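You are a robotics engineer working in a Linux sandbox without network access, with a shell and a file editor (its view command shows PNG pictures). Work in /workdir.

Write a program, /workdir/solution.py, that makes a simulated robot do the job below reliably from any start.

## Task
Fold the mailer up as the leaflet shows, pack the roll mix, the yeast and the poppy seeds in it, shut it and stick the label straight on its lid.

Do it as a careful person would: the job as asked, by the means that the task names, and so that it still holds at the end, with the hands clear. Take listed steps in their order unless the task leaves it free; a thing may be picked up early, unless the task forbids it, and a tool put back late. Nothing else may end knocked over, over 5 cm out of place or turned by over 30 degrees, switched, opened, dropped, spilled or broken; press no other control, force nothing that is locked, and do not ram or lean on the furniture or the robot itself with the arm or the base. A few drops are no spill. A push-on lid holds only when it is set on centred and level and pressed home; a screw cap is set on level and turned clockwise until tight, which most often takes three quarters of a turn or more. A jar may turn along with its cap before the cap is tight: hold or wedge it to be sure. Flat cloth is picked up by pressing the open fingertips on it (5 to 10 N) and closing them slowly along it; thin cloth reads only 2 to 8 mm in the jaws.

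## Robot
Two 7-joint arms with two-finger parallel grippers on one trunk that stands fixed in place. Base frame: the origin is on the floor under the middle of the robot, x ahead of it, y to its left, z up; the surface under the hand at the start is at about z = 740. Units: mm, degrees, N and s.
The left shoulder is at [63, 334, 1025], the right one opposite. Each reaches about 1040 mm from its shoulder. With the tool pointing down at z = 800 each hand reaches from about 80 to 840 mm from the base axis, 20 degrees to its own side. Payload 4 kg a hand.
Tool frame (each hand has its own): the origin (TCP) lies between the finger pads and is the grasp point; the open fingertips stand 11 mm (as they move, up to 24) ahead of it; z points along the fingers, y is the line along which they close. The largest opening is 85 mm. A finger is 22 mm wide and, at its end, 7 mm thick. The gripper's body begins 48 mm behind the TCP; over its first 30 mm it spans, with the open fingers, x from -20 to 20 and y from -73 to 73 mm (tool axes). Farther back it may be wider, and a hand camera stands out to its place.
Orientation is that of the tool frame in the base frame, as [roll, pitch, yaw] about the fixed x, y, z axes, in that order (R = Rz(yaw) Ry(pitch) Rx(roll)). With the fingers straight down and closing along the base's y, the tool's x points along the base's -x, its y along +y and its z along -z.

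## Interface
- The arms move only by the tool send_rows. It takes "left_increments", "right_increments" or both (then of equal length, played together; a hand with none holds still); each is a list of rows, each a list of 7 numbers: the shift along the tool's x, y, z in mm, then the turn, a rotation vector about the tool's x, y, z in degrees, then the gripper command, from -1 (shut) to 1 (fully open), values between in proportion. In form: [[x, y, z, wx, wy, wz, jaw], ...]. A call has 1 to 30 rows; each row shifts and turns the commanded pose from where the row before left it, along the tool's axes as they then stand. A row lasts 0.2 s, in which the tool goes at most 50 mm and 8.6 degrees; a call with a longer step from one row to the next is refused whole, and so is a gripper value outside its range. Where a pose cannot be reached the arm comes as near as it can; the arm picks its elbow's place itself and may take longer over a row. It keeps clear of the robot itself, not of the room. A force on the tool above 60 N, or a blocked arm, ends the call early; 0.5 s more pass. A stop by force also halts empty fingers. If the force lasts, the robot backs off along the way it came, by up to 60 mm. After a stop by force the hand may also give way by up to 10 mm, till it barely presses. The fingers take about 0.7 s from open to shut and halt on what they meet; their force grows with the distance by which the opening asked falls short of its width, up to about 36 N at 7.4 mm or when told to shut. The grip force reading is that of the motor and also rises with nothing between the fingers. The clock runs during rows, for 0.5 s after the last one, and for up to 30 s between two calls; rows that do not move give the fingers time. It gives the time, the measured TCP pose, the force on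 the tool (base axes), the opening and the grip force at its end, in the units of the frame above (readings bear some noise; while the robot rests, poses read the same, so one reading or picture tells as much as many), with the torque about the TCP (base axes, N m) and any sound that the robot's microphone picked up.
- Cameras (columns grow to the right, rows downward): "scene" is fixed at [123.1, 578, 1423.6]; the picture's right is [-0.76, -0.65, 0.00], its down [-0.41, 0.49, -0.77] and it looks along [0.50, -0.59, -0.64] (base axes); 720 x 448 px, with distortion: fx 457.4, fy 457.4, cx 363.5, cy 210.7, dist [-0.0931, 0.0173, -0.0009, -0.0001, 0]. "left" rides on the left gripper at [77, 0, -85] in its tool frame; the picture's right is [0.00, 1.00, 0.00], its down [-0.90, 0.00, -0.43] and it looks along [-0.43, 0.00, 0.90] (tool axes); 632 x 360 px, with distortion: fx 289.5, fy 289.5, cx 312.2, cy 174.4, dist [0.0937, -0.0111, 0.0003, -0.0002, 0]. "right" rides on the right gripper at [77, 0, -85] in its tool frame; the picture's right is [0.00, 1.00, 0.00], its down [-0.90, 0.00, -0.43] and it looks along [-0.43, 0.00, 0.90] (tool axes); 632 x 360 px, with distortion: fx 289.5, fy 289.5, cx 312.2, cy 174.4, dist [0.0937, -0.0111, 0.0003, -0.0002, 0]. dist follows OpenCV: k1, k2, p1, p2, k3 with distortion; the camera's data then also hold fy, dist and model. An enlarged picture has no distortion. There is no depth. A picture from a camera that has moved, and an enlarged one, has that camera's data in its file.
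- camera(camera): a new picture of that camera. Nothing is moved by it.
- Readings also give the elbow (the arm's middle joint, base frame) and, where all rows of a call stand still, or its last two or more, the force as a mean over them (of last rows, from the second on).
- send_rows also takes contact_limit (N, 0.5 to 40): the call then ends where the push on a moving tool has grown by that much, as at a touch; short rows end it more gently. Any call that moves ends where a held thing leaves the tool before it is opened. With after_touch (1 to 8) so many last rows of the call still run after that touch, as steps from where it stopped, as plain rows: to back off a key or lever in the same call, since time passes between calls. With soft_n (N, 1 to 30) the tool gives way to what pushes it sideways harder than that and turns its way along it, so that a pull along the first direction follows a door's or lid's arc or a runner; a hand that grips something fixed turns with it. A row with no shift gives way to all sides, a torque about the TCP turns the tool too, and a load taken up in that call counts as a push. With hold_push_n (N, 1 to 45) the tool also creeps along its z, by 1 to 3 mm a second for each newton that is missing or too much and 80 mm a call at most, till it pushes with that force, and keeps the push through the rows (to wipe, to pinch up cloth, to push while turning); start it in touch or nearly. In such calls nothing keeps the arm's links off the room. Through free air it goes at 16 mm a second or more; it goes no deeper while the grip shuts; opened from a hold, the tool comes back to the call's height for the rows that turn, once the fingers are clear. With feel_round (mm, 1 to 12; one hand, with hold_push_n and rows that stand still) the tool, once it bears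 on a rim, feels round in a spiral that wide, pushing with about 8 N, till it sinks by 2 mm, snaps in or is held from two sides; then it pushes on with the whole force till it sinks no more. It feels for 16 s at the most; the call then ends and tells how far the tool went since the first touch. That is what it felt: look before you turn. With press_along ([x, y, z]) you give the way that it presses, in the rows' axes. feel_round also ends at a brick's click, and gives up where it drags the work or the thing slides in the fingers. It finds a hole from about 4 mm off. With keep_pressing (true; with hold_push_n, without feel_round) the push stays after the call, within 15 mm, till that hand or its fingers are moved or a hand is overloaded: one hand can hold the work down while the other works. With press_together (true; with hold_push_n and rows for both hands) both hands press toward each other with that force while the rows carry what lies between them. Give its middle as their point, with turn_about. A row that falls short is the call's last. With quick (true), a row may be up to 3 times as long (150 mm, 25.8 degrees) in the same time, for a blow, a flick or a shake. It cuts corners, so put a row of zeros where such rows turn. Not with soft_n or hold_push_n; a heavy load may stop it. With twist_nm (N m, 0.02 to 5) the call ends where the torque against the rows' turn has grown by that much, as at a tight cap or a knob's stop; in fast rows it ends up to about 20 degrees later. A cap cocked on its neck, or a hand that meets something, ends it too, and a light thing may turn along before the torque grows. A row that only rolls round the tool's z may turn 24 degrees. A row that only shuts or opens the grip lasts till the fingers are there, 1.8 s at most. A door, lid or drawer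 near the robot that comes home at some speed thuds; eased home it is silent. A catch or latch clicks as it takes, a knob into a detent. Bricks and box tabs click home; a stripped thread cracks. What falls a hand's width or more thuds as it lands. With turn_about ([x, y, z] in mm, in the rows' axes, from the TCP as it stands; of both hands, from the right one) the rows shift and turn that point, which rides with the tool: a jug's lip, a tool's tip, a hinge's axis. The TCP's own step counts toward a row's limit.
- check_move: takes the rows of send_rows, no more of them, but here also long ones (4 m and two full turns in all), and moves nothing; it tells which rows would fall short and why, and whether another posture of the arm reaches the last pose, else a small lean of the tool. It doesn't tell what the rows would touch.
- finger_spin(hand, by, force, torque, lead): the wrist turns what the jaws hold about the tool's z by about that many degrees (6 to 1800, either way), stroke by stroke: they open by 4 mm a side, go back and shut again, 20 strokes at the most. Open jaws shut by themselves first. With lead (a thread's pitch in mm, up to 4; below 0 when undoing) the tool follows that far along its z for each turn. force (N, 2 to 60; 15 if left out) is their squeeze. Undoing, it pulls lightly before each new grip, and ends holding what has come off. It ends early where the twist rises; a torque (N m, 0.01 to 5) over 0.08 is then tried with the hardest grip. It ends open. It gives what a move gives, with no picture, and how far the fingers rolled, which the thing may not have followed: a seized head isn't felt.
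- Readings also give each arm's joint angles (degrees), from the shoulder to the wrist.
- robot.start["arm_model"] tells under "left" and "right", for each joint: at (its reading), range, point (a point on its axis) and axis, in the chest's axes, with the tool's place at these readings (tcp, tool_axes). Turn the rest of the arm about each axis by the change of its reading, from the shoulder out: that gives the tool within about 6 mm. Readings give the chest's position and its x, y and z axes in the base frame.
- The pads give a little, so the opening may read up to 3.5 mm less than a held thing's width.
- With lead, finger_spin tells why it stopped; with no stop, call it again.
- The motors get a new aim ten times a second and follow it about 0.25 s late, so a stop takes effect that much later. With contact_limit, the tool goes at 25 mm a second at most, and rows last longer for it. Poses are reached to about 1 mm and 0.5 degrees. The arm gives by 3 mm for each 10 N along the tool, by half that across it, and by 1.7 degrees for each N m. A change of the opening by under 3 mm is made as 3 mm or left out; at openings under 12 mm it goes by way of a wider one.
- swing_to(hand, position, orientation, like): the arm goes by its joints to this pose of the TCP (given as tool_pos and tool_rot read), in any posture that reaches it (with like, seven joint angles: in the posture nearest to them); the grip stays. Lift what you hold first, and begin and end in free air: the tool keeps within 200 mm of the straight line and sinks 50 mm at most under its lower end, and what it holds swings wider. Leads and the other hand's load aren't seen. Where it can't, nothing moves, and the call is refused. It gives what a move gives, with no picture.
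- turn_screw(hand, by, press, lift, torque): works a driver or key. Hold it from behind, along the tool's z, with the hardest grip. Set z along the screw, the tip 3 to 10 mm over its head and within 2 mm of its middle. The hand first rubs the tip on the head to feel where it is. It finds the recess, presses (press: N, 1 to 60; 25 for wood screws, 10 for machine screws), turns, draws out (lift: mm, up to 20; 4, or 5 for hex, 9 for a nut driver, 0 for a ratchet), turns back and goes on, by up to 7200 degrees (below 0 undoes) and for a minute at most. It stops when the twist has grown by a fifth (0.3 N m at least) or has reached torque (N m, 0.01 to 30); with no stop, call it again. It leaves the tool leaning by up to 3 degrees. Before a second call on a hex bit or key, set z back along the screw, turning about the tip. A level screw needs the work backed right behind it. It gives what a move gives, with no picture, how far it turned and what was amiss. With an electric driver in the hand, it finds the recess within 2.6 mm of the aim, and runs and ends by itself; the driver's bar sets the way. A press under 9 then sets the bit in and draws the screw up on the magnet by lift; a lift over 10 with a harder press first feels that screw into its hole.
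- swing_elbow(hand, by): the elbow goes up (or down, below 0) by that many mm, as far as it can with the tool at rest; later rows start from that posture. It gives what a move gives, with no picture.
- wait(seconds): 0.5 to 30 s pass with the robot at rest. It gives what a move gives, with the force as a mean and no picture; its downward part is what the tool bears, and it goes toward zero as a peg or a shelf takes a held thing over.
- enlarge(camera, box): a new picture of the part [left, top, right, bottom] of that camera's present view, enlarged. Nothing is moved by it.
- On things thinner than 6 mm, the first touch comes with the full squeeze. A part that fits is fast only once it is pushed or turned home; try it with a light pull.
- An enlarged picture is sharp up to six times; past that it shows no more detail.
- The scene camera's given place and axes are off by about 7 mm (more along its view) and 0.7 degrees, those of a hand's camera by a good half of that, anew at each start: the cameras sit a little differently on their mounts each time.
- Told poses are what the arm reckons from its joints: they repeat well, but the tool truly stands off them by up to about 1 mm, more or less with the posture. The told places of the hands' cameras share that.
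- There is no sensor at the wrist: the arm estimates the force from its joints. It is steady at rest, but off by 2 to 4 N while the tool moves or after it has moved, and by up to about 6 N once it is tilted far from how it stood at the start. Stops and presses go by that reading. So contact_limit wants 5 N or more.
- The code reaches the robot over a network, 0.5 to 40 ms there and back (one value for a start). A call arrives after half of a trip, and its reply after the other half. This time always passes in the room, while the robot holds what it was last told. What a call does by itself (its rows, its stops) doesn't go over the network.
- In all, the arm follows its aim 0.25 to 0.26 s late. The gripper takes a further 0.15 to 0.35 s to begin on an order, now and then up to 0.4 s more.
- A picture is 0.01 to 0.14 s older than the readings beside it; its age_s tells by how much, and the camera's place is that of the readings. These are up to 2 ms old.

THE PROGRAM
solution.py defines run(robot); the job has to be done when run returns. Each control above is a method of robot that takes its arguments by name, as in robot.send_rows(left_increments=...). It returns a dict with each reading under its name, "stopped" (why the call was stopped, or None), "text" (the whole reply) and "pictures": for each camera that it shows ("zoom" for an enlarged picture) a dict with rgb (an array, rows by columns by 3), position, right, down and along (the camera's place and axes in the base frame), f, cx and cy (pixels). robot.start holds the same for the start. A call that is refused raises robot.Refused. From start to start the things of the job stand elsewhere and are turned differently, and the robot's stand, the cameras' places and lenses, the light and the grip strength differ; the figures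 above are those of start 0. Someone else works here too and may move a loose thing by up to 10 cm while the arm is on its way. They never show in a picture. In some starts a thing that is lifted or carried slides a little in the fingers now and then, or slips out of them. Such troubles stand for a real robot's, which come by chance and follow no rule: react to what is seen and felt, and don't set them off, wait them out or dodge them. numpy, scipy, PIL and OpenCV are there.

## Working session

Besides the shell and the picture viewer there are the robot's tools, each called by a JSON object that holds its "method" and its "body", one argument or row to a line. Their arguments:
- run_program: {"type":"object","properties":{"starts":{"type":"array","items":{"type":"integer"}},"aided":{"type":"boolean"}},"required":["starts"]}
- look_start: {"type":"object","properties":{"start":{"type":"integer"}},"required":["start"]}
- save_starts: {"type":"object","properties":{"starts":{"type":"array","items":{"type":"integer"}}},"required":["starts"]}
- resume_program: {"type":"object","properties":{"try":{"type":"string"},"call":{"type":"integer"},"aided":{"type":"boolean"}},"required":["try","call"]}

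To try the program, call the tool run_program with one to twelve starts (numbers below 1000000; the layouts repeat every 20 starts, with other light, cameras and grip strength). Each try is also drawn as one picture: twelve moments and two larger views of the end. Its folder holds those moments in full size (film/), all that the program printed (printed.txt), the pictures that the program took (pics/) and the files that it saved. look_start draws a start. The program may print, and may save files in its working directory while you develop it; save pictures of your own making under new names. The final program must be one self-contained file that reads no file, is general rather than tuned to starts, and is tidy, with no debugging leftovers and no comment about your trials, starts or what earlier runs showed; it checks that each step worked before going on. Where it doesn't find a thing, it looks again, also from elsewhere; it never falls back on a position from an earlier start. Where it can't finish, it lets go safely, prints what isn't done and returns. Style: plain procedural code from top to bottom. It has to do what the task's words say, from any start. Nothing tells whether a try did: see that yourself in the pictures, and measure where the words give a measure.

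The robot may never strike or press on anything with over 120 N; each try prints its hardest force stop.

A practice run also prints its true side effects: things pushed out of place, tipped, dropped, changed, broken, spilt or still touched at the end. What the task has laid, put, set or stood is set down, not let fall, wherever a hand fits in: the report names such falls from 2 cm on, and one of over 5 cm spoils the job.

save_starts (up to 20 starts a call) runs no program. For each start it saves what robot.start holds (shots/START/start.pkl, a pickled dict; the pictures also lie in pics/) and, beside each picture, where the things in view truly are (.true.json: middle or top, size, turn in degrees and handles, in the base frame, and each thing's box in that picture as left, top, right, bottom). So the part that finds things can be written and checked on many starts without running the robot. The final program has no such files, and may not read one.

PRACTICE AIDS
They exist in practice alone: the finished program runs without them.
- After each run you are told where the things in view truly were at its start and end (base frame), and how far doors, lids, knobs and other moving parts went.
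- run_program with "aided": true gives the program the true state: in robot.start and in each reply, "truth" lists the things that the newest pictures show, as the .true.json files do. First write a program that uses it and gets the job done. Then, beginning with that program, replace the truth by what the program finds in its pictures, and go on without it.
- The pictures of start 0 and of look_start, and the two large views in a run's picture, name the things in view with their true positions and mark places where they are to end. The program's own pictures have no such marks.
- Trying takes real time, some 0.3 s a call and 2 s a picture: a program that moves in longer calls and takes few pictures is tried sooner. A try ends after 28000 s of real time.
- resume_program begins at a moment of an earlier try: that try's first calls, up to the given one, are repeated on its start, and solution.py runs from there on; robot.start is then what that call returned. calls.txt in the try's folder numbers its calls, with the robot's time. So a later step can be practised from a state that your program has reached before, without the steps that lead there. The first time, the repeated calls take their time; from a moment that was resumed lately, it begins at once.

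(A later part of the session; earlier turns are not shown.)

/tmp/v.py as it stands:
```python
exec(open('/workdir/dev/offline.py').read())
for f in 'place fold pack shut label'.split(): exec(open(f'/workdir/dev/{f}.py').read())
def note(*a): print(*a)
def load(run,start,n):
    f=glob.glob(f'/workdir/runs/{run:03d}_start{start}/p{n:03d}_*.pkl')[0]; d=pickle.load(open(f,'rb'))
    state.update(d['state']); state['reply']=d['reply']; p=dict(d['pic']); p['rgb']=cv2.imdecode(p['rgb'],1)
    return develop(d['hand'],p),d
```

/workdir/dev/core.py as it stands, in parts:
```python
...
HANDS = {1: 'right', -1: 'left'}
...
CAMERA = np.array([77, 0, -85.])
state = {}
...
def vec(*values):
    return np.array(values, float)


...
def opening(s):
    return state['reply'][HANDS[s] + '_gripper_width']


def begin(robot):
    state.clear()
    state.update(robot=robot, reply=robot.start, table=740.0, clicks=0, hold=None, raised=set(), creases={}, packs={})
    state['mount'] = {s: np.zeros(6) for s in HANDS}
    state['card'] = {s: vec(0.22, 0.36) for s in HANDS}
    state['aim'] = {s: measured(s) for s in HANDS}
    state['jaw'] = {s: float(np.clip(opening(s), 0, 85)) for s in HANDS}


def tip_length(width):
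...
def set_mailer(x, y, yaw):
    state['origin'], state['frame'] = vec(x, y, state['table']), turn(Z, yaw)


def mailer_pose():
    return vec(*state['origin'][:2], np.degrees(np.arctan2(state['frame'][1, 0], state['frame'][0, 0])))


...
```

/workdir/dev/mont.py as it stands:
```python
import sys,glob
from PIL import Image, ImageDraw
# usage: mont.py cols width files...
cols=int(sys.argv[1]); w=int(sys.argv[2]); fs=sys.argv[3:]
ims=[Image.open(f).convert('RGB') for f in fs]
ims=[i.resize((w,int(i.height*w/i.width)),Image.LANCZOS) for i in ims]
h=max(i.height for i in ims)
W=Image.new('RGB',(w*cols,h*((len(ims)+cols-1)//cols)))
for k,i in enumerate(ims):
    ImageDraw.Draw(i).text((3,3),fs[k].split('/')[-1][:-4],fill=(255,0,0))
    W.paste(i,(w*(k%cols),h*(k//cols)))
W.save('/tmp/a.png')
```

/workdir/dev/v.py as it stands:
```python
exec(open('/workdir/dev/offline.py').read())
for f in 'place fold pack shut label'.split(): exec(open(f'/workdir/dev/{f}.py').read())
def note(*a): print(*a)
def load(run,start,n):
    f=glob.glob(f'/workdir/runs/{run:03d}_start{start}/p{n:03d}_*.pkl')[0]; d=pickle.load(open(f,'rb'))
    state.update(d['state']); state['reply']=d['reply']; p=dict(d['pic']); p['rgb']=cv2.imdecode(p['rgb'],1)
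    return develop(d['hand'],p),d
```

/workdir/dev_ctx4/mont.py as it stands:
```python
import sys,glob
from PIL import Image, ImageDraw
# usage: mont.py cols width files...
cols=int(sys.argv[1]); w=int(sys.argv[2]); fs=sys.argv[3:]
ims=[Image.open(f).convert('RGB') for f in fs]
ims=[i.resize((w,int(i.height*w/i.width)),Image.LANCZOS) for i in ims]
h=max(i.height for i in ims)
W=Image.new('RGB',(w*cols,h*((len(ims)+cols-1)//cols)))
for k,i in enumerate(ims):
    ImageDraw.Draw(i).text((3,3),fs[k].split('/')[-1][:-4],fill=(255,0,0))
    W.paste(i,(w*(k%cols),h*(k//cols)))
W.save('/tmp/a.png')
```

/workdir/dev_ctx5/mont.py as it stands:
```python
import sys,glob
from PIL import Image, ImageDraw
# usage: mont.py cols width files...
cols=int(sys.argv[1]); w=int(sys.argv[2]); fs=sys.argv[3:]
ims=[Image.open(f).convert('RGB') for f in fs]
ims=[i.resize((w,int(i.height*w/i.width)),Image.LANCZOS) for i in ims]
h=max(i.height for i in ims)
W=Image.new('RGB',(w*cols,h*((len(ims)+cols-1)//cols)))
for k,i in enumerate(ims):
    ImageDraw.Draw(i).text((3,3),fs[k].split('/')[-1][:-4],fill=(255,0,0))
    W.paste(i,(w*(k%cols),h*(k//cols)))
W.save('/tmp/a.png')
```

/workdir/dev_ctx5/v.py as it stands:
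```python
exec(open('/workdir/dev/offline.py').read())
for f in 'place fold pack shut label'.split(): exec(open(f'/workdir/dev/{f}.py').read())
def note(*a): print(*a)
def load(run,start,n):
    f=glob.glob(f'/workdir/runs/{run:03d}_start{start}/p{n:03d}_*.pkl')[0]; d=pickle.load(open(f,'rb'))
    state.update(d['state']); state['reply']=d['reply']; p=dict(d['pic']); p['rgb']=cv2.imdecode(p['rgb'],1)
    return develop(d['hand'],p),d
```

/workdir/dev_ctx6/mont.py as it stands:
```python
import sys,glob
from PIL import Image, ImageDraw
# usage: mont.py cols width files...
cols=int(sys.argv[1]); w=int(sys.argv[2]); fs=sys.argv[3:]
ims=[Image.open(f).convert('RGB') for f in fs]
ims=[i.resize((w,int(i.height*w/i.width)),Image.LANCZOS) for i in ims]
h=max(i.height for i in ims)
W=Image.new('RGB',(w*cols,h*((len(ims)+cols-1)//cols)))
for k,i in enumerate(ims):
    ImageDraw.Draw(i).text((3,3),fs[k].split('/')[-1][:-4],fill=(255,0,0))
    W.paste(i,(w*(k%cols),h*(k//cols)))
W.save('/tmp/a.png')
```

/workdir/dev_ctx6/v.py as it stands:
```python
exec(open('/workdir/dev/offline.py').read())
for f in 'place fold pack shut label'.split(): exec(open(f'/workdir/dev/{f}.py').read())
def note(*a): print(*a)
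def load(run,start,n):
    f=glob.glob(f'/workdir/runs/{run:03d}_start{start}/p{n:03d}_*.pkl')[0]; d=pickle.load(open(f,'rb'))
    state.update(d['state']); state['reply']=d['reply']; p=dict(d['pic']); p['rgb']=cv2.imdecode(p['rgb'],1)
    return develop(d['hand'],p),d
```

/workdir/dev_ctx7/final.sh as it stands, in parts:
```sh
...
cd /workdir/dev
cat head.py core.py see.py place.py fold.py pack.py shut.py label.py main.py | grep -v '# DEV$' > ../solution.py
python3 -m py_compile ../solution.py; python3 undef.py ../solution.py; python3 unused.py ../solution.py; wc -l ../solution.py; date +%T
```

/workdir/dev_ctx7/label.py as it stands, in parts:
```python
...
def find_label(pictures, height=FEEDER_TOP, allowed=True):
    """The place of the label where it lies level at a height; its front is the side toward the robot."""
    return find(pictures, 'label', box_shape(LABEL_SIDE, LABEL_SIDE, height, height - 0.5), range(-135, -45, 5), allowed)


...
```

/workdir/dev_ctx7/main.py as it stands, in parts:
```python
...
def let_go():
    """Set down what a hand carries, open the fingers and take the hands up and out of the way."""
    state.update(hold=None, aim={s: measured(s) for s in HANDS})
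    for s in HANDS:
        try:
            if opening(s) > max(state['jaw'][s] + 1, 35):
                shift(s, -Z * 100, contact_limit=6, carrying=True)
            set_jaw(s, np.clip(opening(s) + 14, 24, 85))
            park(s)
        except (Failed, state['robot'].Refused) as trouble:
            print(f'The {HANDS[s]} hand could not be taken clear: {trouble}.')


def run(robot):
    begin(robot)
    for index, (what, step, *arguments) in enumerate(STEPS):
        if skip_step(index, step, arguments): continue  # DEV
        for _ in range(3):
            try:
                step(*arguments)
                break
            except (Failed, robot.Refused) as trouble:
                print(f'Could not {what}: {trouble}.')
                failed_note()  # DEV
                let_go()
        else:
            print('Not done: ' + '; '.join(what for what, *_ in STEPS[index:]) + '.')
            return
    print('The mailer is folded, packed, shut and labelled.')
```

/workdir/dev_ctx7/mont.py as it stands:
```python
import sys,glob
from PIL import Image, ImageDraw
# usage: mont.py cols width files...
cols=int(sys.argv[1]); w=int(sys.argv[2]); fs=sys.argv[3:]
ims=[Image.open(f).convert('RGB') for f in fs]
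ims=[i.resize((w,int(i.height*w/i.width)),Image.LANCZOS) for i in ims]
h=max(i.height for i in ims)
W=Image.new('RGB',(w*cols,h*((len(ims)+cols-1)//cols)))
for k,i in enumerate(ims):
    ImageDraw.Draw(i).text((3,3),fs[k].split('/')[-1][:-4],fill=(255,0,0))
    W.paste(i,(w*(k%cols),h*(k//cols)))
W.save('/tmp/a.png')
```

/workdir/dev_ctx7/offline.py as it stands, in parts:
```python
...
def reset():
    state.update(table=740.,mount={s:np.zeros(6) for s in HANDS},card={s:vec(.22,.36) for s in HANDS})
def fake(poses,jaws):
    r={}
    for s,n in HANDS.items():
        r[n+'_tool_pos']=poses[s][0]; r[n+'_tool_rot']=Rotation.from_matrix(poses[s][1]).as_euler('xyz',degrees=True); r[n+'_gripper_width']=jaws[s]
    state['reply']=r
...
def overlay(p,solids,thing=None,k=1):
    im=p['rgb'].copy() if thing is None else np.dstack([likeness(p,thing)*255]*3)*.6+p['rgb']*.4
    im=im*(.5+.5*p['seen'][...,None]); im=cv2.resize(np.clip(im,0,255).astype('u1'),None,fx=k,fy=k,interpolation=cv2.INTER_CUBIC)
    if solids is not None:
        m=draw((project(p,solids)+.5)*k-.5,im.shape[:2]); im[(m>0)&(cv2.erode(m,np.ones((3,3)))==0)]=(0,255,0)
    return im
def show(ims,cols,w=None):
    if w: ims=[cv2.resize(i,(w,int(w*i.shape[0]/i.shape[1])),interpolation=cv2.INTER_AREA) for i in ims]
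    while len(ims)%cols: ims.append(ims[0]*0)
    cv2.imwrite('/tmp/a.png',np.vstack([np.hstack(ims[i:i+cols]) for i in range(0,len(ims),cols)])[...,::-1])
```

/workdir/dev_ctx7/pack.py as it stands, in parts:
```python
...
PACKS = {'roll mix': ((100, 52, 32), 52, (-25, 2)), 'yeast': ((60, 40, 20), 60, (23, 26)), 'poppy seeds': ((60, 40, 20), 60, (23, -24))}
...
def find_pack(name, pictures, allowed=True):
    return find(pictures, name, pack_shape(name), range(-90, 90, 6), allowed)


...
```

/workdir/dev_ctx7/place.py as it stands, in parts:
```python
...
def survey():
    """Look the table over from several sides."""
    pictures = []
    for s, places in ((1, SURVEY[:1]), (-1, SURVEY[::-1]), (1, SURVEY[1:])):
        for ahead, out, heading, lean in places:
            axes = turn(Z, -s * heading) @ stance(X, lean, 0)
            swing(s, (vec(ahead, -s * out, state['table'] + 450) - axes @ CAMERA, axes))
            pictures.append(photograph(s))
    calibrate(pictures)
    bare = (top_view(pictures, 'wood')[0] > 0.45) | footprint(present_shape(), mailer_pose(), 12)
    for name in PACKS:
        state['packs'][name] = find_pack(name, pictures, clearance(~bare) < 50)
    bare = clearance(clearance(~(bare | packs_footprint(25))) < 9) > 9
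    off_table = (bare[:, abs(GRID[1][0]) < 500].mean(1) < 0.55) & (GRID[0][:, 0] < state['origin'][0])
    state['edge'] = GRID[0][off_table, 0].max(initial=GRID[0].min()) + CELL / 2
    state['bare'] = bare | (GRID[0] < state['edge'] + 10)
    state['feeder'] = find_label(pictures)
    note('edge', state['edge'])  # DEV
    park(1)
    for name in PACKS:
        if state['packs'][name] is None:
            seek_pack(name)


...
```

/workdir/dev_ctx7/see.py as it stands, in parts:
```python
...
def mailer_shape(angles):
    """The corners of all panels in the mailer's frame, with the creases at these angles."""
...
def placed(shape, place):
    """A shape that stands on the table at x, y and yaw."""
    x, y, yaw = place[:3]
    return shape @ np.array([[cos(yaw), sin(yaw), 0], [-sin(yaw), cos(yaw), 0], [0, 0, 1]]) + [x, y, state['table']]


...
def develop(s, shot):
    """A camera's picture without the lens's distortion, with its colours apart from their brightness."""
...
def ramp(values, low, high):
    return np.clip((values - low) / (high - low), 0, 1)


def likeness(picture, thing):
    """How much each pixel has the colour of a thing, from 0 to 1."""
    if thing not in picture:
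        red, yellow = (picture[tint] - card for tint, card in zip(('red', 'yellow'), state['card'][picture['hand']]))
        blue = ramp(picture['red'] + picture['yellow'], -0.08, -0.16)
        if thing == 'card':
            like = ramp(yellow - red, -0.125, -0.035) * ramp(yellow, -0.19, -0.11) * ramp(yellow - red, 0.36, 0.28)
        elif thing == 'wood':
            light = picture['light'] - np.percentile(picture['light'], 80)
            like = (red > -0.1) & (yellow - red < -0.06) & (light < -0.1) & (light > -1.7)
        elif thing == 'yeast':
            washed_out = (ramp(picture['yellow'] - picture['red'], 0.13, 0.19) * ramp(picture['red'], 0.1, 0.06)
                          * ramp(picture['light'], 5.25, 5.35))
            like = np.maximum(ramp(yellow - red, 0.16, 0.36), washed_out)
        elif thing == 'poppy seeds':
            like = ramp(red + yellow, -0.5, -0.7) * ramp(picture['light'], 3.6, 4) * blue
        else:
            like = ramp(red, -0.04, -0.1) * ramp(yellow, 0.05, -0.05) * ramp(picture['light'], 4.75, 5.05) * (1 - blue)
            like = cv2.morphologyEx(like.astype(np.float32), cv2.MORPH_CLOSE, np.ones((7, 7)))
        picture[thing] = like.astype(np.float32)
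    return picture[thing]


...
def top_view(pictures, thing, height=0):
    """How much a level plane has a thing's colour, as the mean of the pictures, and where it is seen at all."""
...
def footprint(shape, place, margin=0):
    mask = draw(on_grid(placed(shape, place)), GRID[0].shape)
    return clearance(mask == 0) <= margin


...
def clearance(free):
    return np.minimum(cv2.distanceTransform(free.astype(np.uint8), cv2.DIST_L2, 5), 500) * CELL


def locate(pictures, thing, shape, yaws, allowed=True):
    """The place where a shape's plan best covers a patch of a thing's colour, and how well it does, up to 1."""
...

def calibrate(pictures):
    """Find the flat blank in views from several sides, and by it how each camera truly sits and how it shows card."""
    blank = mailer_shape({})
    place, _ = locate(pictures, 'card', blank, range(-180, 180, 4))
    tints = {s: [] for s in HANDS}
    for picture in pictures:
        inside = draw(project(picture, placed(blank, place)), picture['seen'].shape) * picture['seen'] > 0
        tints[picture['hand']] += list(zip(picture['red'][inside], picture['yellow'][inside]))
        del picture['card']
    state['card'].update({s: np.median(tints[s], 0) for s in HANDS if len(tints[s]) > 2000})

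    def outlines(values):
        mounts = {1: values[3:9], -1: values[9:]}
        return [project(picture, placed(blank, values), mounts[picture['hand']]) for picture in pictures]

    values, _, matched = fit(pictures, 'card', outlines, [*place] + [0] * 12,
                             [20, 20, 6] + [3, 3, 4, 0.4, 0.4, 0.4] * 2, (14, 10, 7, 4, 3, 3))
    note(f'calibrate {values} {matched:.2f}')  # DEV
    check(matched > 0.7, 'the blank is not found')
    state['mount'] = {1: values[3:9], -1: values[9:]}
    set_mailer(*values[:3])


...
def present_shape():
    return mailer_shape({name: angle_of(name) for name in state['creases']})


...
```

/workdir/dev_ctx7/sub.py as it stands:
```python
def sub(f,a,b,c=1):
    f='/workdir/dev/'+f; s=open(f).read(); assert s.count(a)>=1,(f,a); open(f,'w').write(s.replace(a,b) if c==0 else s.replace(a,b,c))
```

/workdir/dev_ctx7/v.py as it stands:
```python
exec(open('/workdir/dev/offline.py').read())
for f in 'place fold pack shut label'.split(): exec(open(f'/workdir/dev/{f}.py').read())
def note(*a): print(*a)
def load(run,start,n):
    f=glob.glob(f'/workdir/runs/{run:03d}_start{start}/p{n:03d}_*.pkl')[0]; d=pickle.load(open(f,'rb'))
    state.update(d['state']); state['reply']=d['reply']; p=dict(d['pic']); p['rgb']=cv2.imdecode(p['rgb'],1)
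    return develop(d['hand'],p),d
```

View /workdir/runs/059_start113/film.png

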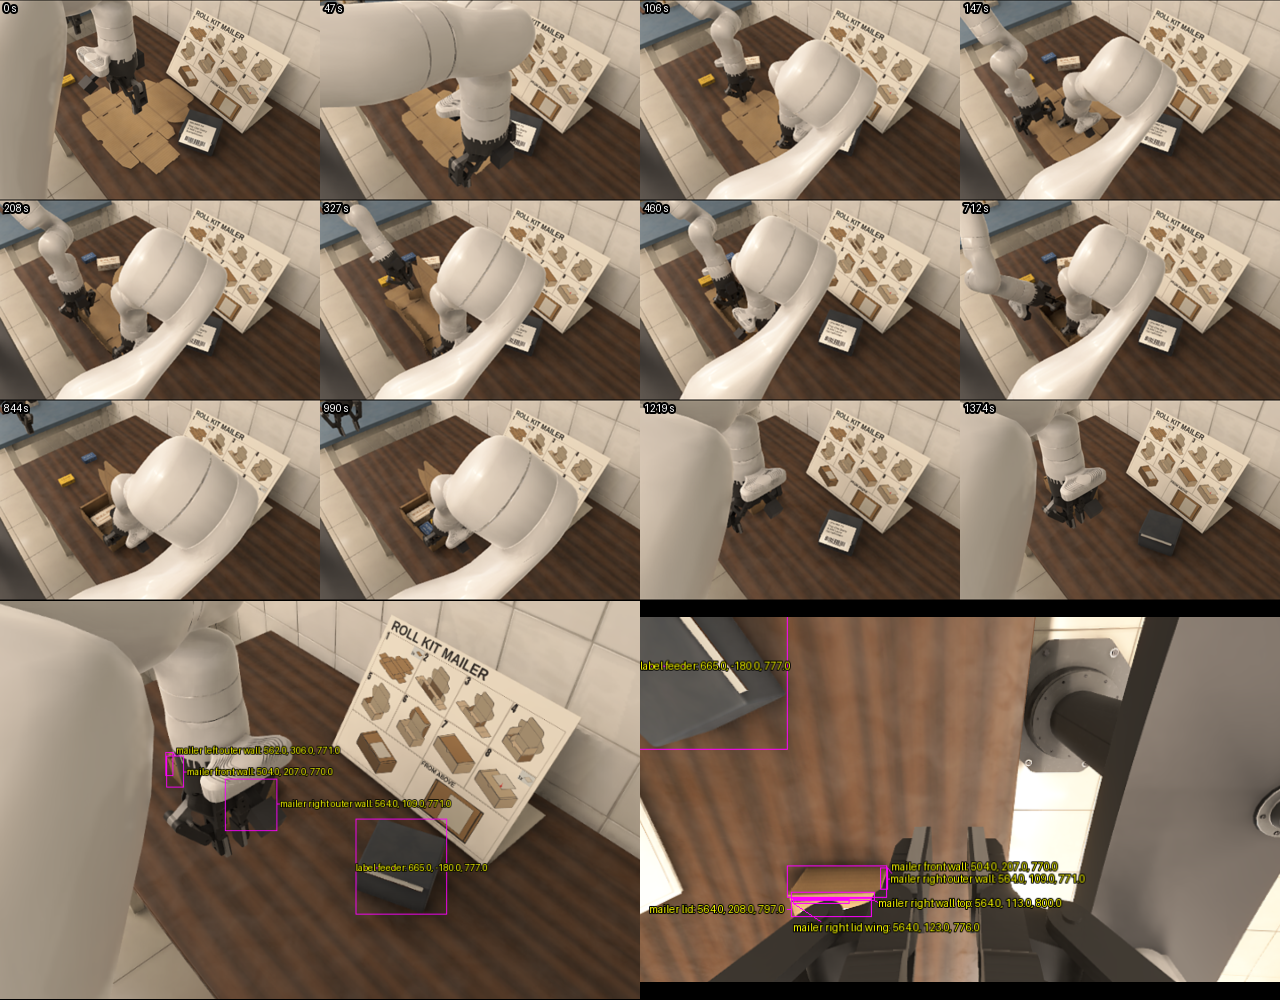

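```bash
cd /workdir && python3 dev/mont.py 3 520 runs/059_start112/pics/0{04,08,12,16,19,23}_*.png; cat runs/059_start112/pics/004_right.json; ls runs/059_start113/pics | wc -l
```

```text
{"position": [519.4, -470.1, 1189.7], "right": [-1.0, -0.0006, -0.0026], "down": [-0.0014, 0.9552, 0.2961], "along": [0.0023, 0.2961, -0.9552], "f": 289.5, "cx": 312.2, "cy": 174.4, "fy": 289.5, "dist": [0.0937, -0.0111, 0.0003, -0.0002, 0], "model": "radial", "age_s": 0.04}178
```

View /tmp/a.png

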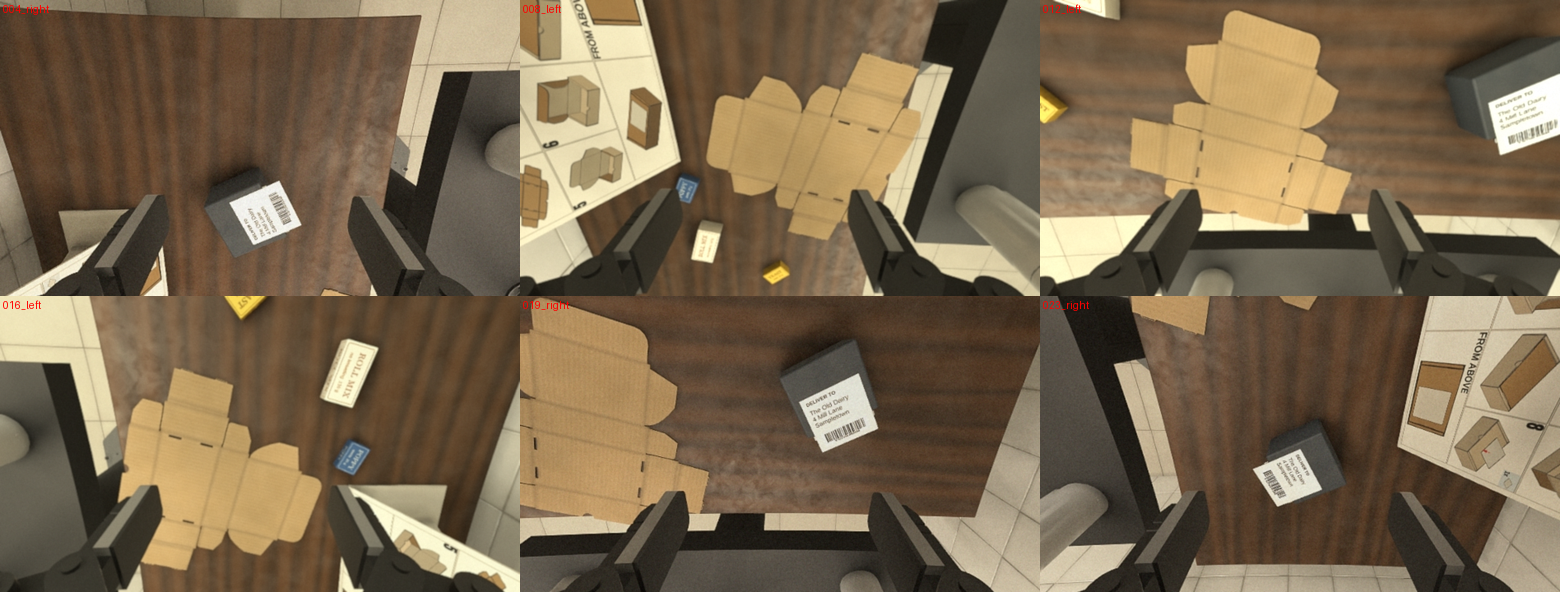

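```bash
cd /workdir && cat >> dev/offline.py <<'E'
import json
CAMAX=np.column_stack([[0,1,0],[-0.9026,0,-0.4305],[-0.4305,0,0.9026]])
def pic(f,jaw=85,other=None):
    """a picture from a try's pics folder; the hand's pose follows from the camera's"""
    j=json.load(open(f[:-3]+'json')); j['rgb']=cv2.imread(f)[...,::-1]; s=1 if 'right' in f.split('/')[-1] else -1
    R=np.column_stack([j['right'],j['down'],j['along']])@CAMAX.T
    fake({s:(np.array(j['position'])-R@CAMERA,R),-s:other or (vec(-900,0,3000),np.eye(3))},{s:jaw,-s:85})
    return develop(s,j)
def survey_pics(d):
    return [pic(f) for f in sorted(glob.glob(d+'/pics/*_[lr]*.png')) if '/000_' not in f][:6]
E
cat > /tmp/t.py <<'E'
exec(open('/workdir/dev/v.py').read())
reset(); state['creases']={}
P=survey_pics('/workdir/runs/059_start112')
blank=mailer_shape({})
print(locate(P,'card',blank,range(-180,180,4)))
ims=[overlay(p,placed(blank,(373,236,-106)),'card') for p in P]
try: calibrate(P)
except Failed as e: print(e)
np.set_printoptions(precision=2); print(state['card'])
show(ims[1:4]+[overlay(p,placed(blank,(373,236,-106)),'card') for p in P[1:4]],3,520)
E
python3 /tmp/t.py
```

```text
(array([352., 176., 152.]), np.float32(0.33587432))
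calibrate [359.8 176.5 152.3   0.8  -1.    1.7   0.2   0.1   0.1   0.3   3.5  -3.4  -0.7  -0.1   0.1] 0.06
the blank is not found
{1: array([0.22, 0.27], dtype=float32), -1: array([0.19, 0.41], dtype=float32)}
```

View /tmp/a.png

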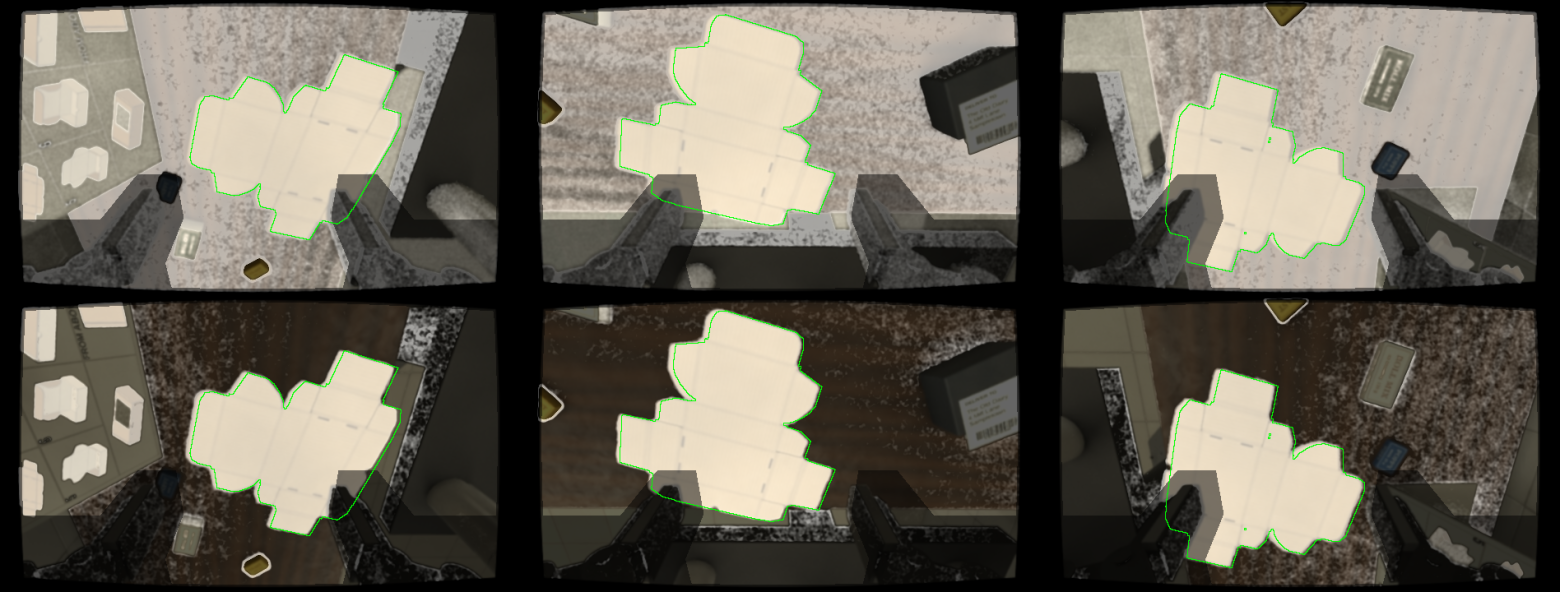

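```bash
cd /workdir && cat > /tmp/t.py <<'E'
exec(open('/workdir/dev/v.py').read())
np.set_printoptions(precision=2,suppress=True)
rows=[]
def first_tint(pictures):
    pixels = np.vstack([np.dstack([p[k] for k in ('red','yellow','light')])[p['seen']>0][::7] - [0,0,np.median(p['light'][p['seen']>0])] for p in pictures])
    warm = pixels[(pixels[:,0]+pixels[:,1]>0.4)&(pixels[:,0]>0.08)]
    wood=np.median(warm[warm[:,2]<np.percentile(warm[:,2],40)],0)
    card=warm[warm[:,2]>wood[2]+0.6]
    return wood,np.median(card,0),len(card),len(warm)
for d in sorted(glob.glob('/workdir/runs/05[3469]_start*')):
    reset(); P=survey_pics(d)
    for s in (1,-1):
        w,c,n,m=first_tint([p for p in P if p['hand']==s]); print(d[-12:],s,w,c,n,m,(c-w)[:2])
E
python3 /tmp/t.py
```

```text
/053_start11 1 [ 0.27  0.27 -0.33] [0.2  0.32 0.51] 12621 38778 [-0.07  0.06]
/053_start11 -1 [ 0.26  0.24 -0.35] [0.19 0.31 0.4 ] 13147 34306 [-0.07  0.07]
/053_start12 1 [ 0.29  0.29 -0.24] [0.22 0.36 0.54] 6024 40687 [-0.07  0.07]
/053_start12 -1 [ 0.28  0.27 -0.29] [0.21 0.34 0.57] 13332 42290 [-0.07  0.07]
/053_start13 1 [ 0.33  0.31 -0.31] [0.25 0.37 0.48] 13300 45227 [-0.08  0.06]
/053_start13 -1 [ 0.28  0.27 -0.28] [0.21 0.34 0.39] 7926 41242 [-0.07  0.07]
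/053_start16 1 [ 0.26  0.22 -0.32] [0.19 0.3  0.47] 12893 35926 [-0.06  0.07]
/053_start16 -1 [ 0.24  0.23 -0.21] [0.17 0.3  0.46] 9012 30477 [-0.07  0.06]
s/053_start2 1 [ 0.35  0.35 -0.34] [0.27 0.41 0.53] 10698 49459 [-0.08  0.06]
s/053_start2 -1 [ 0.26  0.28 -0.24] [0.2  0.37 0.47] 10631 41838 [-0.06  0.09]
s/053_start8 1 [ 0.31  0.28 -0.29] [0.24 0.36 0.51] 14156 45735 [-0.07  0.08]
s/053_start8 -1 [ 0.35  0.3  -0.24] [0.3  0.39 0.49] 9029 49373 [-0.06  0.09]
s/054_start0 1 [ 0.26  0.26 -0.28] [0.2  0.34 0.58] 12501 39520 [-0.06  0.08]
s/054_start0 -1 [ 0.28  0.26 -0.26] [0.21 0.35 0.46] 13866 39836 [-0.06  0.09]
/054_start11 1 [ 0.27  0.27 -0.33] [0.2  0.32 0.51] 12656 38721 [-0.07  0.06]
/054_start11 -1 [ 0.26  0.24 -0.35] [0.19 0.31 0.4 ] 13160 34203 [-0.07  0.07]
/054_start12 1 [ 0.29  0.29 -0.24] [0.22 0.36 0.54] 5983 40682 [-0.07  0.07]
/054_start12 -1 [ 0.28  0.27 -0.29] [0.21 0.34 0.57] 13331 42221 [-0.07  0.07]
/054_start13 1 [ 0.33  0.31 -0.31] [0.25 0.37 0.48] 13353 45221 [-0.08  0.06]
/054_start13 -1 [ 0.28  0.27 -0.28] [0.21 0.34 0.39] 7761 41238 [-0.07  0.07]
/054_start14 1 [ 0.38  0.34 -0.4 ] [0.3  0.4  0.43] 15942 50578 [-0.07  0.06]
/054_start14 -1 [ 0.33  0.32 -0.21] [0.26 0.4  0.46] 10255 49212 [-0.06  0.08]
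/054_start17 1 [ 0.27  0.25 -0.24] [0.2  0.32 0.62] 10022 40762 [-0.06  0.07]
/054_start17 -1 [ 0.28  0.28 -0.33] [0.21 0.35 0.42] 15954 40525 [-0.07  0.08]
/054_start19 1 [ 0.28  0.26 -0.35] [0.22 0.34 0.48] 14856 41629 [-0.07  0.08]
/054_start19 -1 [ 0.33  0.29 -0.21] [0.27 0.38 0.49] 11261 47386 [-0.06  0.09]
s/054_start7 1 [ 0.28  0.3  -0.37] [0.22 0.37 0.44] 12515 41458 [-0.06  0.07]
s/054_start7 -1 [ 0.28  0.3  -0.18] [0.22 0.38 0.53] 8519 43496 [-0.06  0.08]
/056_start21 1 [ 0.28  0.23 -0.32] [0.21 0.29 0.49] 10902 38720 [-0.07  0.06]
/056_start21 -1 [ 0.29  0.22 -0.29] [0.22 0.29 0.46] 9858 37307 [-0.07  0.07]
/056_start23 1 [ 0.29  0.25 -0.25] [0.22 0.31 0.59] 11641 41415 [-0.07  0.06]
/056_start23 -1 [ 0.26  0.23 -0.42] [0.19 0.3  0.41] 15160 35937 [-0.07  0.07]
/056_start24 1 [ 0.27  0.26 -0.29] [0.2  0.33 0.6 ] 10855 39735 [-0.07  0.07]
/056_start24 -1 [ 0.25  0.24 -0.28] [0.18 0.32 0.56] 9158 34294 [-0.07  0.07]
/056_start25 1 [ 0.25  0.23 -0.29] [0.19 0.31 0.56] 12455 36702 [-0.06  0.08]
/056_start25 -1 [ 0.3   0.26 -0.25] [0.23 0.34 0.54] 8821 41714 [-0.06  0.09]
/056_start26 1 [ 0.3   0.32 -0.29] [0.22 0.37 0.5 ] 12963 46245 [-0.07  0.05]
/056_start26 -1 [ 0.29  0.28 -0.22] [0.23 0.35 0.53] 9010 44438 [-0.07  0.06]
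/056_start29 1 [ 0.26  0.25 -0.34] [0.19 0.31 0.55] 11370 39992 [-0.07  0.06]
/056_start29 -1 [ 0.29  0.27 -0.25] [0.22 0.35 0.47] 12906 43438 [-0.07  0.08]
/056_start35 1 [ 0.3   0.25 -0.31] [0.22 0.32 0.45] 14067 43236 [-0.08  0.06]
/056_start35 -1 [ 0.28  0.26 -0.26] [0.21 0.34 0.42] 11313 39111 [-0.07  0.08]
/056_start38 1 [ 0.32  0.31 -0.28] [0.23 0.35 0.46] 12287 44214 [-0.09  0.05]
/056_start38 -1 [ 0.3   0.26 -0.3 ] [0.22 0.32 0.41] 11498 41188 [-0.08  0.06]
059_start100 1 [ 0.3   0.27 -0.26] [0.24 0.35 0.61] 12625 41964 [-0.06  0.08]
059_start100 -1 [ 0.3   0.24 -0.32] [0.24 0.33 0.36] 13958 40575 [-0.06  0.09]
059_start102 1 [ 0.28  0.3  -0.34] [0.21 0.36 0.54] 11005 44940 [-0.07  0.06]
059_start102 -1 [ 0.24  0.25 -0.25] [0.18 0.33 0.46] 9987 32927 [-0.07  0.08]
059_start107 1 [ 0.3   0.24 -0.37] [0.24 0.33 0.45] 13818 38572 [-0.06  0.08]
059_start107 -1 [ 0.3   0.23 -0.21] [0.23 0.31 0.46] 7908 36505 [-0.06  0.08]
059_start108 1 [ 0.26  0.21 -0.3 ] [0.18 0.27 0.48] 13193 33631 [-0.08  0.05]
059_start108 -1 [ 0.28  0.24 -0.31] [0.21 0.3  0.41] 8311 36504 [-0.08  0.06]
059_start110 1 [ 0.29  0.28 -0.38] [0.23 0.36 0.53] 9080 43593 [-0.06  0.08]
059_start110 -1 [ 0.32  0.3  -0.22] [0.26 0.39 0.49] 11264 51306 [-0.06  0.09]
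059_start111 1 [ 0.27  0.26 -0.32] [0.18 0.31 0.44] 12481 38502 [-0.08  0.05]
059_start111 -1 [ 0.34  0.32 -0.32] [0.28 0.4  0.37] 9364 47166 [-0.06  0.08]
059_start112 1 [ 0.29  0.34 -0.24] [0.22 0.4  0.59] 6162 44955 [-0.07  0.06]
059_start112 -1 [ 0.26  0.37 -0.26] [0.19 0.43 0.57] 12766 47272 [-0.07  0.06]
059_start113 1 [ 0.28  0.27 -0.32] [0.22 0.34 0.45] 12008 41236 [-0.06  0.07]
059_start113 -1 [ 0.3   0.3  -0.23] [0.24 0.39 0.44] 8640 46523 [-0.06  0.08]
```

```bash
cd /workdir && grep -n -i "stop\|force" runs/059_start113/calls.txt | head; awk 'NR>=330 && NR<=470' runs/059_start113/calls.txt | awk '{printf "%s:%d:%s ", $1,$2,substr($4,1,2)}'; echo; cat runs/059_start113/printed.txt; ls runs/059_start113/pics/*.png | sed 's/.*\///; s/.png//' | tr '\n' ' '
```

```text
330:582:se 331:582:se 332:584:se 333:598:sw 334:599:se 335:600:se 336:600:ca 337:602:se 338:603:se 339:604:se 340:605:se 341:606:se 342:609:se 343:611:se 344:612:se 345:613:se 346:616:se 347:617:se 348:619:se 349:620:se 350:621:se 351:622:se 352:623:se 353:623:se 354:624:se 355:627:se 356:630:se 357:633:se 358:635:se 359:636:se 360:638:se 361:639:se 362:640:sw 363:641:se 364:642:se 365:642:ca 366:644:se 367:649:se 368:650:se 369:651:se 370:652:se 371:653:se 372:654:se 373:655:se 374:657:se 375:658:sw 376:659:se 377:660:se 378:660:ca 379:662:se 380:663:se 381:665:se 382:665:se 383:666:se 384:669:se 385:670:se 386:671:se 387:673:se 388:676:se 389:677:se 390:678:se 391:679:se 392:681:se 393:681:se 394:682:se 395:683:se 396:684:se 397:684:se 398:685:se 399:686:se 400:686:se 401:687:se 402:693:se 403:695:se 404:696:se 405:698:se 406:702:se 407:703:se 408:704:se 409:705:se 410:706:se 411:707:se 412:708:se 413:710:se 414:712:se 415:713:se 416:714:se 417:715:se 418:715:se 419:716:se 420:718:se 421:718:se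 422:720:se 423:722:se 424:724:se 425:726:se 426:728:se 427:729:se 428:729:ca 429:730:se 430:731:se 431:731:ca 432:732:se 433:734:se 434:737:se 435:738:se 436:738:ca 437:742:se 438:756:sw 439:759:se 440:760:se 441:760:ca 442:764:se 443:766:se 444:767:se 445:768:se 446:768:ca 447:769:se 448:770:se 449:771:se 450:771:ca 451:773:se 452:774:sw 453:777:se 454:778:se 455:778:ca 456:781:se 457:782:se 458:782:ca 459:784:se 460:785:se 461:787:se 462:788:se 463:789:se 464:789:ca 465:790:se 466:791:se 467:791:ca 468:792:se 469:795:se 470:798:se 
Could not fold up and lock the left side: an arm was stopped: stopped in row 1 (right hand): the force on the tool passed its limit at 60 N (the readings are from after the stop); the commanded pose is now the measured one.
The mailer is folded, packed, shut and labelled.
000_left 000_right 000_scene 004_right 008_left 012_left 016_left 019_right 023_right 030_left 037_left 041_left 052_left 061_right 063_left 073_right 075_left 083_right 098_left 144_left 150_left 182_left 187_left 218_left 224_left 239_left 246_left 260_right 274_right 280_right 336_left 340_left 344_left 352_right 366_right 380_left 411_right 424_left 476_right 479_right 484_left 490_left 495_left 499_left 504_left 507_left 513_right 516_right 525_left 532_right 545_left 554_right 558_left 563_right 567_left 572_left 575_left 582_right 589_left 594_right 598_left 603_left 606_left 613_right 620_left 627_right 640_left 652_left 661_left 673_right 685_right 690_right 702_right 707_right 730_right 734_right 740_right 747_right 753_left 761_left 767_left 771_left 776_right 787_left 791_left 809_left 813_left 853_left 857_left 
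```

```bash
cd /workdir/dev && python3 - <<'E'
from sub import sub
sub('see.py','''def calibrate(pictures):
    """Find the flat blank in views from several sides, and by it how each camera truly sits and how it shows card."""
    blank = mailer_shape({})
''','''def guess_tint(pictures):
    """How a camera shows card, going by the table's wood, which fills most of its pictures and is a little redder."""
    red, yellow, light = (np.concatenate([picture[key][picture['seen'] > 0] for picture in pictures]) for key in ('red', 'yellow', 'light'))
    warm = (red > 0.08) & (red + yellow > 0.3)
    low, high = np.percentile(light[warm], [15, 45])
    wood = warm & (light > low) & (light < high)
    return vec(np.median(red[wood]) - 0.07, np.median(yellow[wood]) + 0.07)


def calibrate(pictures):
    """Find the flat blank in views from several sides, and by it how each camera truly sits and how it shows card."""
    state['card'] = {s: guess_tint([picture for picture in pictures if picture['hand'] == s]) for s in HANDS}
    blank = mailer_shape({})
''')
sub('see.py','''            washed_out = (ramp(picture['yellow'] - picture['red'], 0.13, 0.19) * ramp(picture['red'], 0.1, 0.06)
                          * ramp(picture['light'], 5.25, 5.35))
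''','''            washed_out = ramp(yellow - red, 0.03, 0.09) * ramp(picture['red'], 0.1, 0.06) * ramp(picture['light'], 5.25, 5.35)
''')
sub('core.py','''    state['card'] = {s: vec(0.22, 0.36) for s in HANDS}
''','')
sub('core.py','''    state['jaw'] = {s: float(np.clip(opening(s), 0, 85)) for s in HANDS}
''','''    state['jaw'] = {s: float(np.clip(opening(s), 0, 85)) for s in HANDS}
    set_mailer(0, 0, 0)
''')
sub('core.py',"clicks=0, hold=None, raised","clicks=0, surveys=0, hold=None, raised")
sub('place.py','''    """Look the table over from several sides."""
    pictures = []
''','''    """Look the table over from several sides, each time from other places."""
    pictures, aside = [], vec(-40, 0, 20) * state['surveys']
    state['surveys'] += 1
''')
sub('place.py',"state['table'] + 450) - axes @ CAMERA","state['table'] + 450) + aside - axes @ CAMERA")
sub('main.py',"        except (Failed, state['robot'].Refused) as trouble:","        except Exception as trouble:")
sub('main.py',"            except (Failed, robot.Refused) as trouble:","            except Exception as trouble:")
E
cat > /tmp/t.py <<'E'
exec(open('/workdir/dev/v.py').read())
import re
rng=np.random.default_rng(int(sys.argv[1])); K=float(sys.argv[2])
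def note(*a): out.append(str(a[0])[-4:])
def found_note(thing,place,score,matched,doubt): out.append(f'{thing[:3]} {score:.2f} {matched:.2f}')
_dev=develop
def develop(s,j):
    j=dict(j); j['rgb']=np.clip(j['rgb']*gain[s],0,255); return _dev(s,j)
for d in sorted(glob.glob('/workdir/runs/059_start*'))[int(sys.argv[1])::4]:
  for rep in range(3):
    gain={s:np.exp(rng.normal(0,K*(rep>0),3)) for s in HANDS}
    reset(); state['creases']={}; state['packs']={}; out=[]; P=survey_pics(d)
    try:
        calibrate(P)
        bare = (top_view(P, 'wood')[0] > 0.45) | footprint(present_shape(), mailer_pose(), 12)
        r=[find_pack(n,P,clearance(~bare)<50) for n in PACKS]+[find_label(P)]
        print(d[-3:],mailer_pose(),np.round(state['card'][1]*100),np.round(state['card'][-1]*100),out,[None if x is None else x[:2].round().tolist() for x in r])
    except Failed as e: print(d[-3:],gain,e)
E
for i in 0 1 2 3; do python3 /tmp/t.py $i 0.04 > /tmp/o$i & done; wait; cat /tmp/o[0-3] | sed "s/[',]//g; s/\.0\b//g"
```

```text
100 [494.9  43.  -87.6] [24. 35.] [24. 33.] [0.95 rol 0.82 0.67 yea 0.91 0.87 pop 0.89 0.73 lab 0.69 1.00] [[760 248] [457 320] [640 274] [695 -219]]
100 [494.9  43.  -87.6] [25. 41.] [22. 30.] [0.96 rol 0.82 0.67 yea 0.91 0.87 pop 0.91 0.72 lab 0.69 1.00] [[760 248] [457 319] [640 273] [695 -219]]
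100 [494.9  43.  -87.6] [16. 39.] [23. 32.] [0.96 rol 0.82 0.67 yea 0.91 0.87 pop 0.90 0.73 lab 0.69 1.00] [[760 248] [457 320] [640 274] [695 -219]]
110 [358.3 -98.2 -71. ] [23. 36.] [26. 39.] [0.98 rol 0.88 0.82 yea 0.87 0.91 pop 0.77 0.49 lab 0.95 0.99] [[604 127] [351 286] [400 186] [550 -365]]
110 [358.3 -98.2 -71. ] [26. 39.] [24. 37.] [0.98 rol 0.88 0.82 yea 0.88 0.91 pop 0.78 0.46 lab 0.95 0.99] [[604 127] [351 286] [400 185] [550 -365]]
110 [358.3 -98.2 -71. ] [20. 35.] [28. 39.] [0.98 rol 0.88 0.82 yea 0.88 0.94 pop 0.77 0.49 lab 0.95 1.00] [[604 127] [351 287] [400 186] [550 -365]]
102 [369.4 -79.2 -84.9] [21. 36.] [18. 33.] [0.97 rol 0.90 0.83 yea 0.95 0.99 pop 0.91 0.73 lab 0.90 0.99] [[643 184] [664 75] [574 283] [632 -335]]
102 [369.4 -79.2 -84.9] [17. 37.] [19. 31.] [0.97 rol 0.90 0.83 yea 0.95 0.99 pop 0.92 0.73 lab 0.90 0.99] [[643 184] [664 75] [574 283] [632 -335]]
102 [369.4 -79.2 -84.9] [19. 37.] [20. 34.] [0.97 rol 0.90 0.83 yea 0.95 0.99 pop 0.90 0.72 lab 0.90 0.99] [[643 184] [664 75] [574 283] [632 -335]]
111 [ 477.1   66.9 -103.3] [18. 31.] [28. 39.] [0.94 rol 0.84 0.85 yea 0.91 0.87 pop 0.75 0.58 lab 0.96 0.96] [[712 310] [496 369] [619 420] [511 -203]]
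111 [ 477.1   66.9 -103.3] [15. 24.] [26. 39.] [0.94 rol 0.84 0.86 yea 0.91 0.87 pop 0.79 0.61 lab 0.80 0.93] [[712 310] [496 369] [619 420] [511 -203]]
111 [ 477.1   67.  -103.3] [31. 28.] [33. 39.] [0.94 rol 0.85 0.86 yea 0.92 0.87 pop 0.57 0.46 lab 0.96 0.99] [[712 310] [496 369] None [511 -203]]
107 [ 509.1 -124.3  -95.3] [24. 33.] [24. 31.] [0.96 rol 0.95 0.76 yea 0.90 0.87 pop 0.90 0.49 lab 0.95 1.00] [[706 155] [424 125] [528 281] [567 -449]]
107 [ 509.1 -124.3  -95.3] [20. 35.] [18. 36.] [0.96 rol 0.95 0.76 yea 0.90 0.86 pop 0.91 0.51 lab 0.95 1.00] [[706 155] [424 125] [528 281] [567 -449]]
107 [ 509.1 -124.3  -95.3] [26. 28.] [21. 36.] [0.96 rol 0.95 0.76 yea 0.90 0.87 pop 0.90 0.50 lab 0.95 1.00] [[706 155] [424 125] [528 281] [567 -449]]
112 [ 372.2  235.5 -105.6] [22. 40.] [19. 43.] [0.96 rol 0.93 0.90 yea 0.91 0.96 pop 0.86 0.82 lab 0.96 0.94] [[682 451] [511 572] [712 292] [504 -229]]
112 [ 372.2  235.5 -105.6] [15. 35.] [19. 42.] [0.96 rol 0.93 0.86 yea 0.92 0.96 pop 0.86 0.82 lab 0.96 0.96] [[682 451] [511 572] [712 292] [504 -229]]
112 [ 372.2  235.5 -105.6] [25. 37.] [21. 43.] [0.96 rol 0.93 0.91 yea 0.92 0.96 pop 0.84 0.77 lab 0.96 0.93] [[682 451] [511 572] [712 291] [504 -229]]
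108 [542.1  52.6 141.3] [18. 27.] [21. 30.] [0.94 rol 0.95 0.80 yea 0.90 0.94 pop 0.88 0.76 lab 0.97 1.00] [[551 261] [424 308] [514 452] [473 -324]]
108 [542.1  52.6 141.3] [10. 29.] [32. 33.] [0.95 rol 0.94 0.80 yea 0.91 0.95 pop 0.64 0.66 lab 0.89 0.99] [[551 261] [424 308] [515 452] [473 -324]]
108 [542.1  52.6 141.3] [19. 28.] [18. 33.] [0.94 rol 0.95 0.80 yea 0.89 0.95 pop 0.88 0.77 lab 0.96 1.00] [[551 261] [424 308] [514 452] [473 -324]]
113 [518.3  40.2 -89.1] [22. 34.] [24. 39.] [0.91 rol 0.82 0.91 yea 0.89 0.87 pop 0.80 0.68 lab 0.88 0.99] [[699 312] [462 393] [613 464] [634 -194]]
113 [518.3  40.2 -89.1] [19. 29.] [24. 34.] [0.91 rol 0.82 0.89 yea 0.89 0.87 pop 0.86 0.71 lab 0.88 0.99] [[699 312] [462 393] [613 464] [634 -194]]
113 [518.3  40.2 -89.1] [19. 30.] [26. 37.] [0.91 rol 0.82 0.91 yea 0.89 0.89 pop 0.81 0.68 lab 0.87 0.99] [[699 312] [462 393] [613 464] [634 -194]]
```

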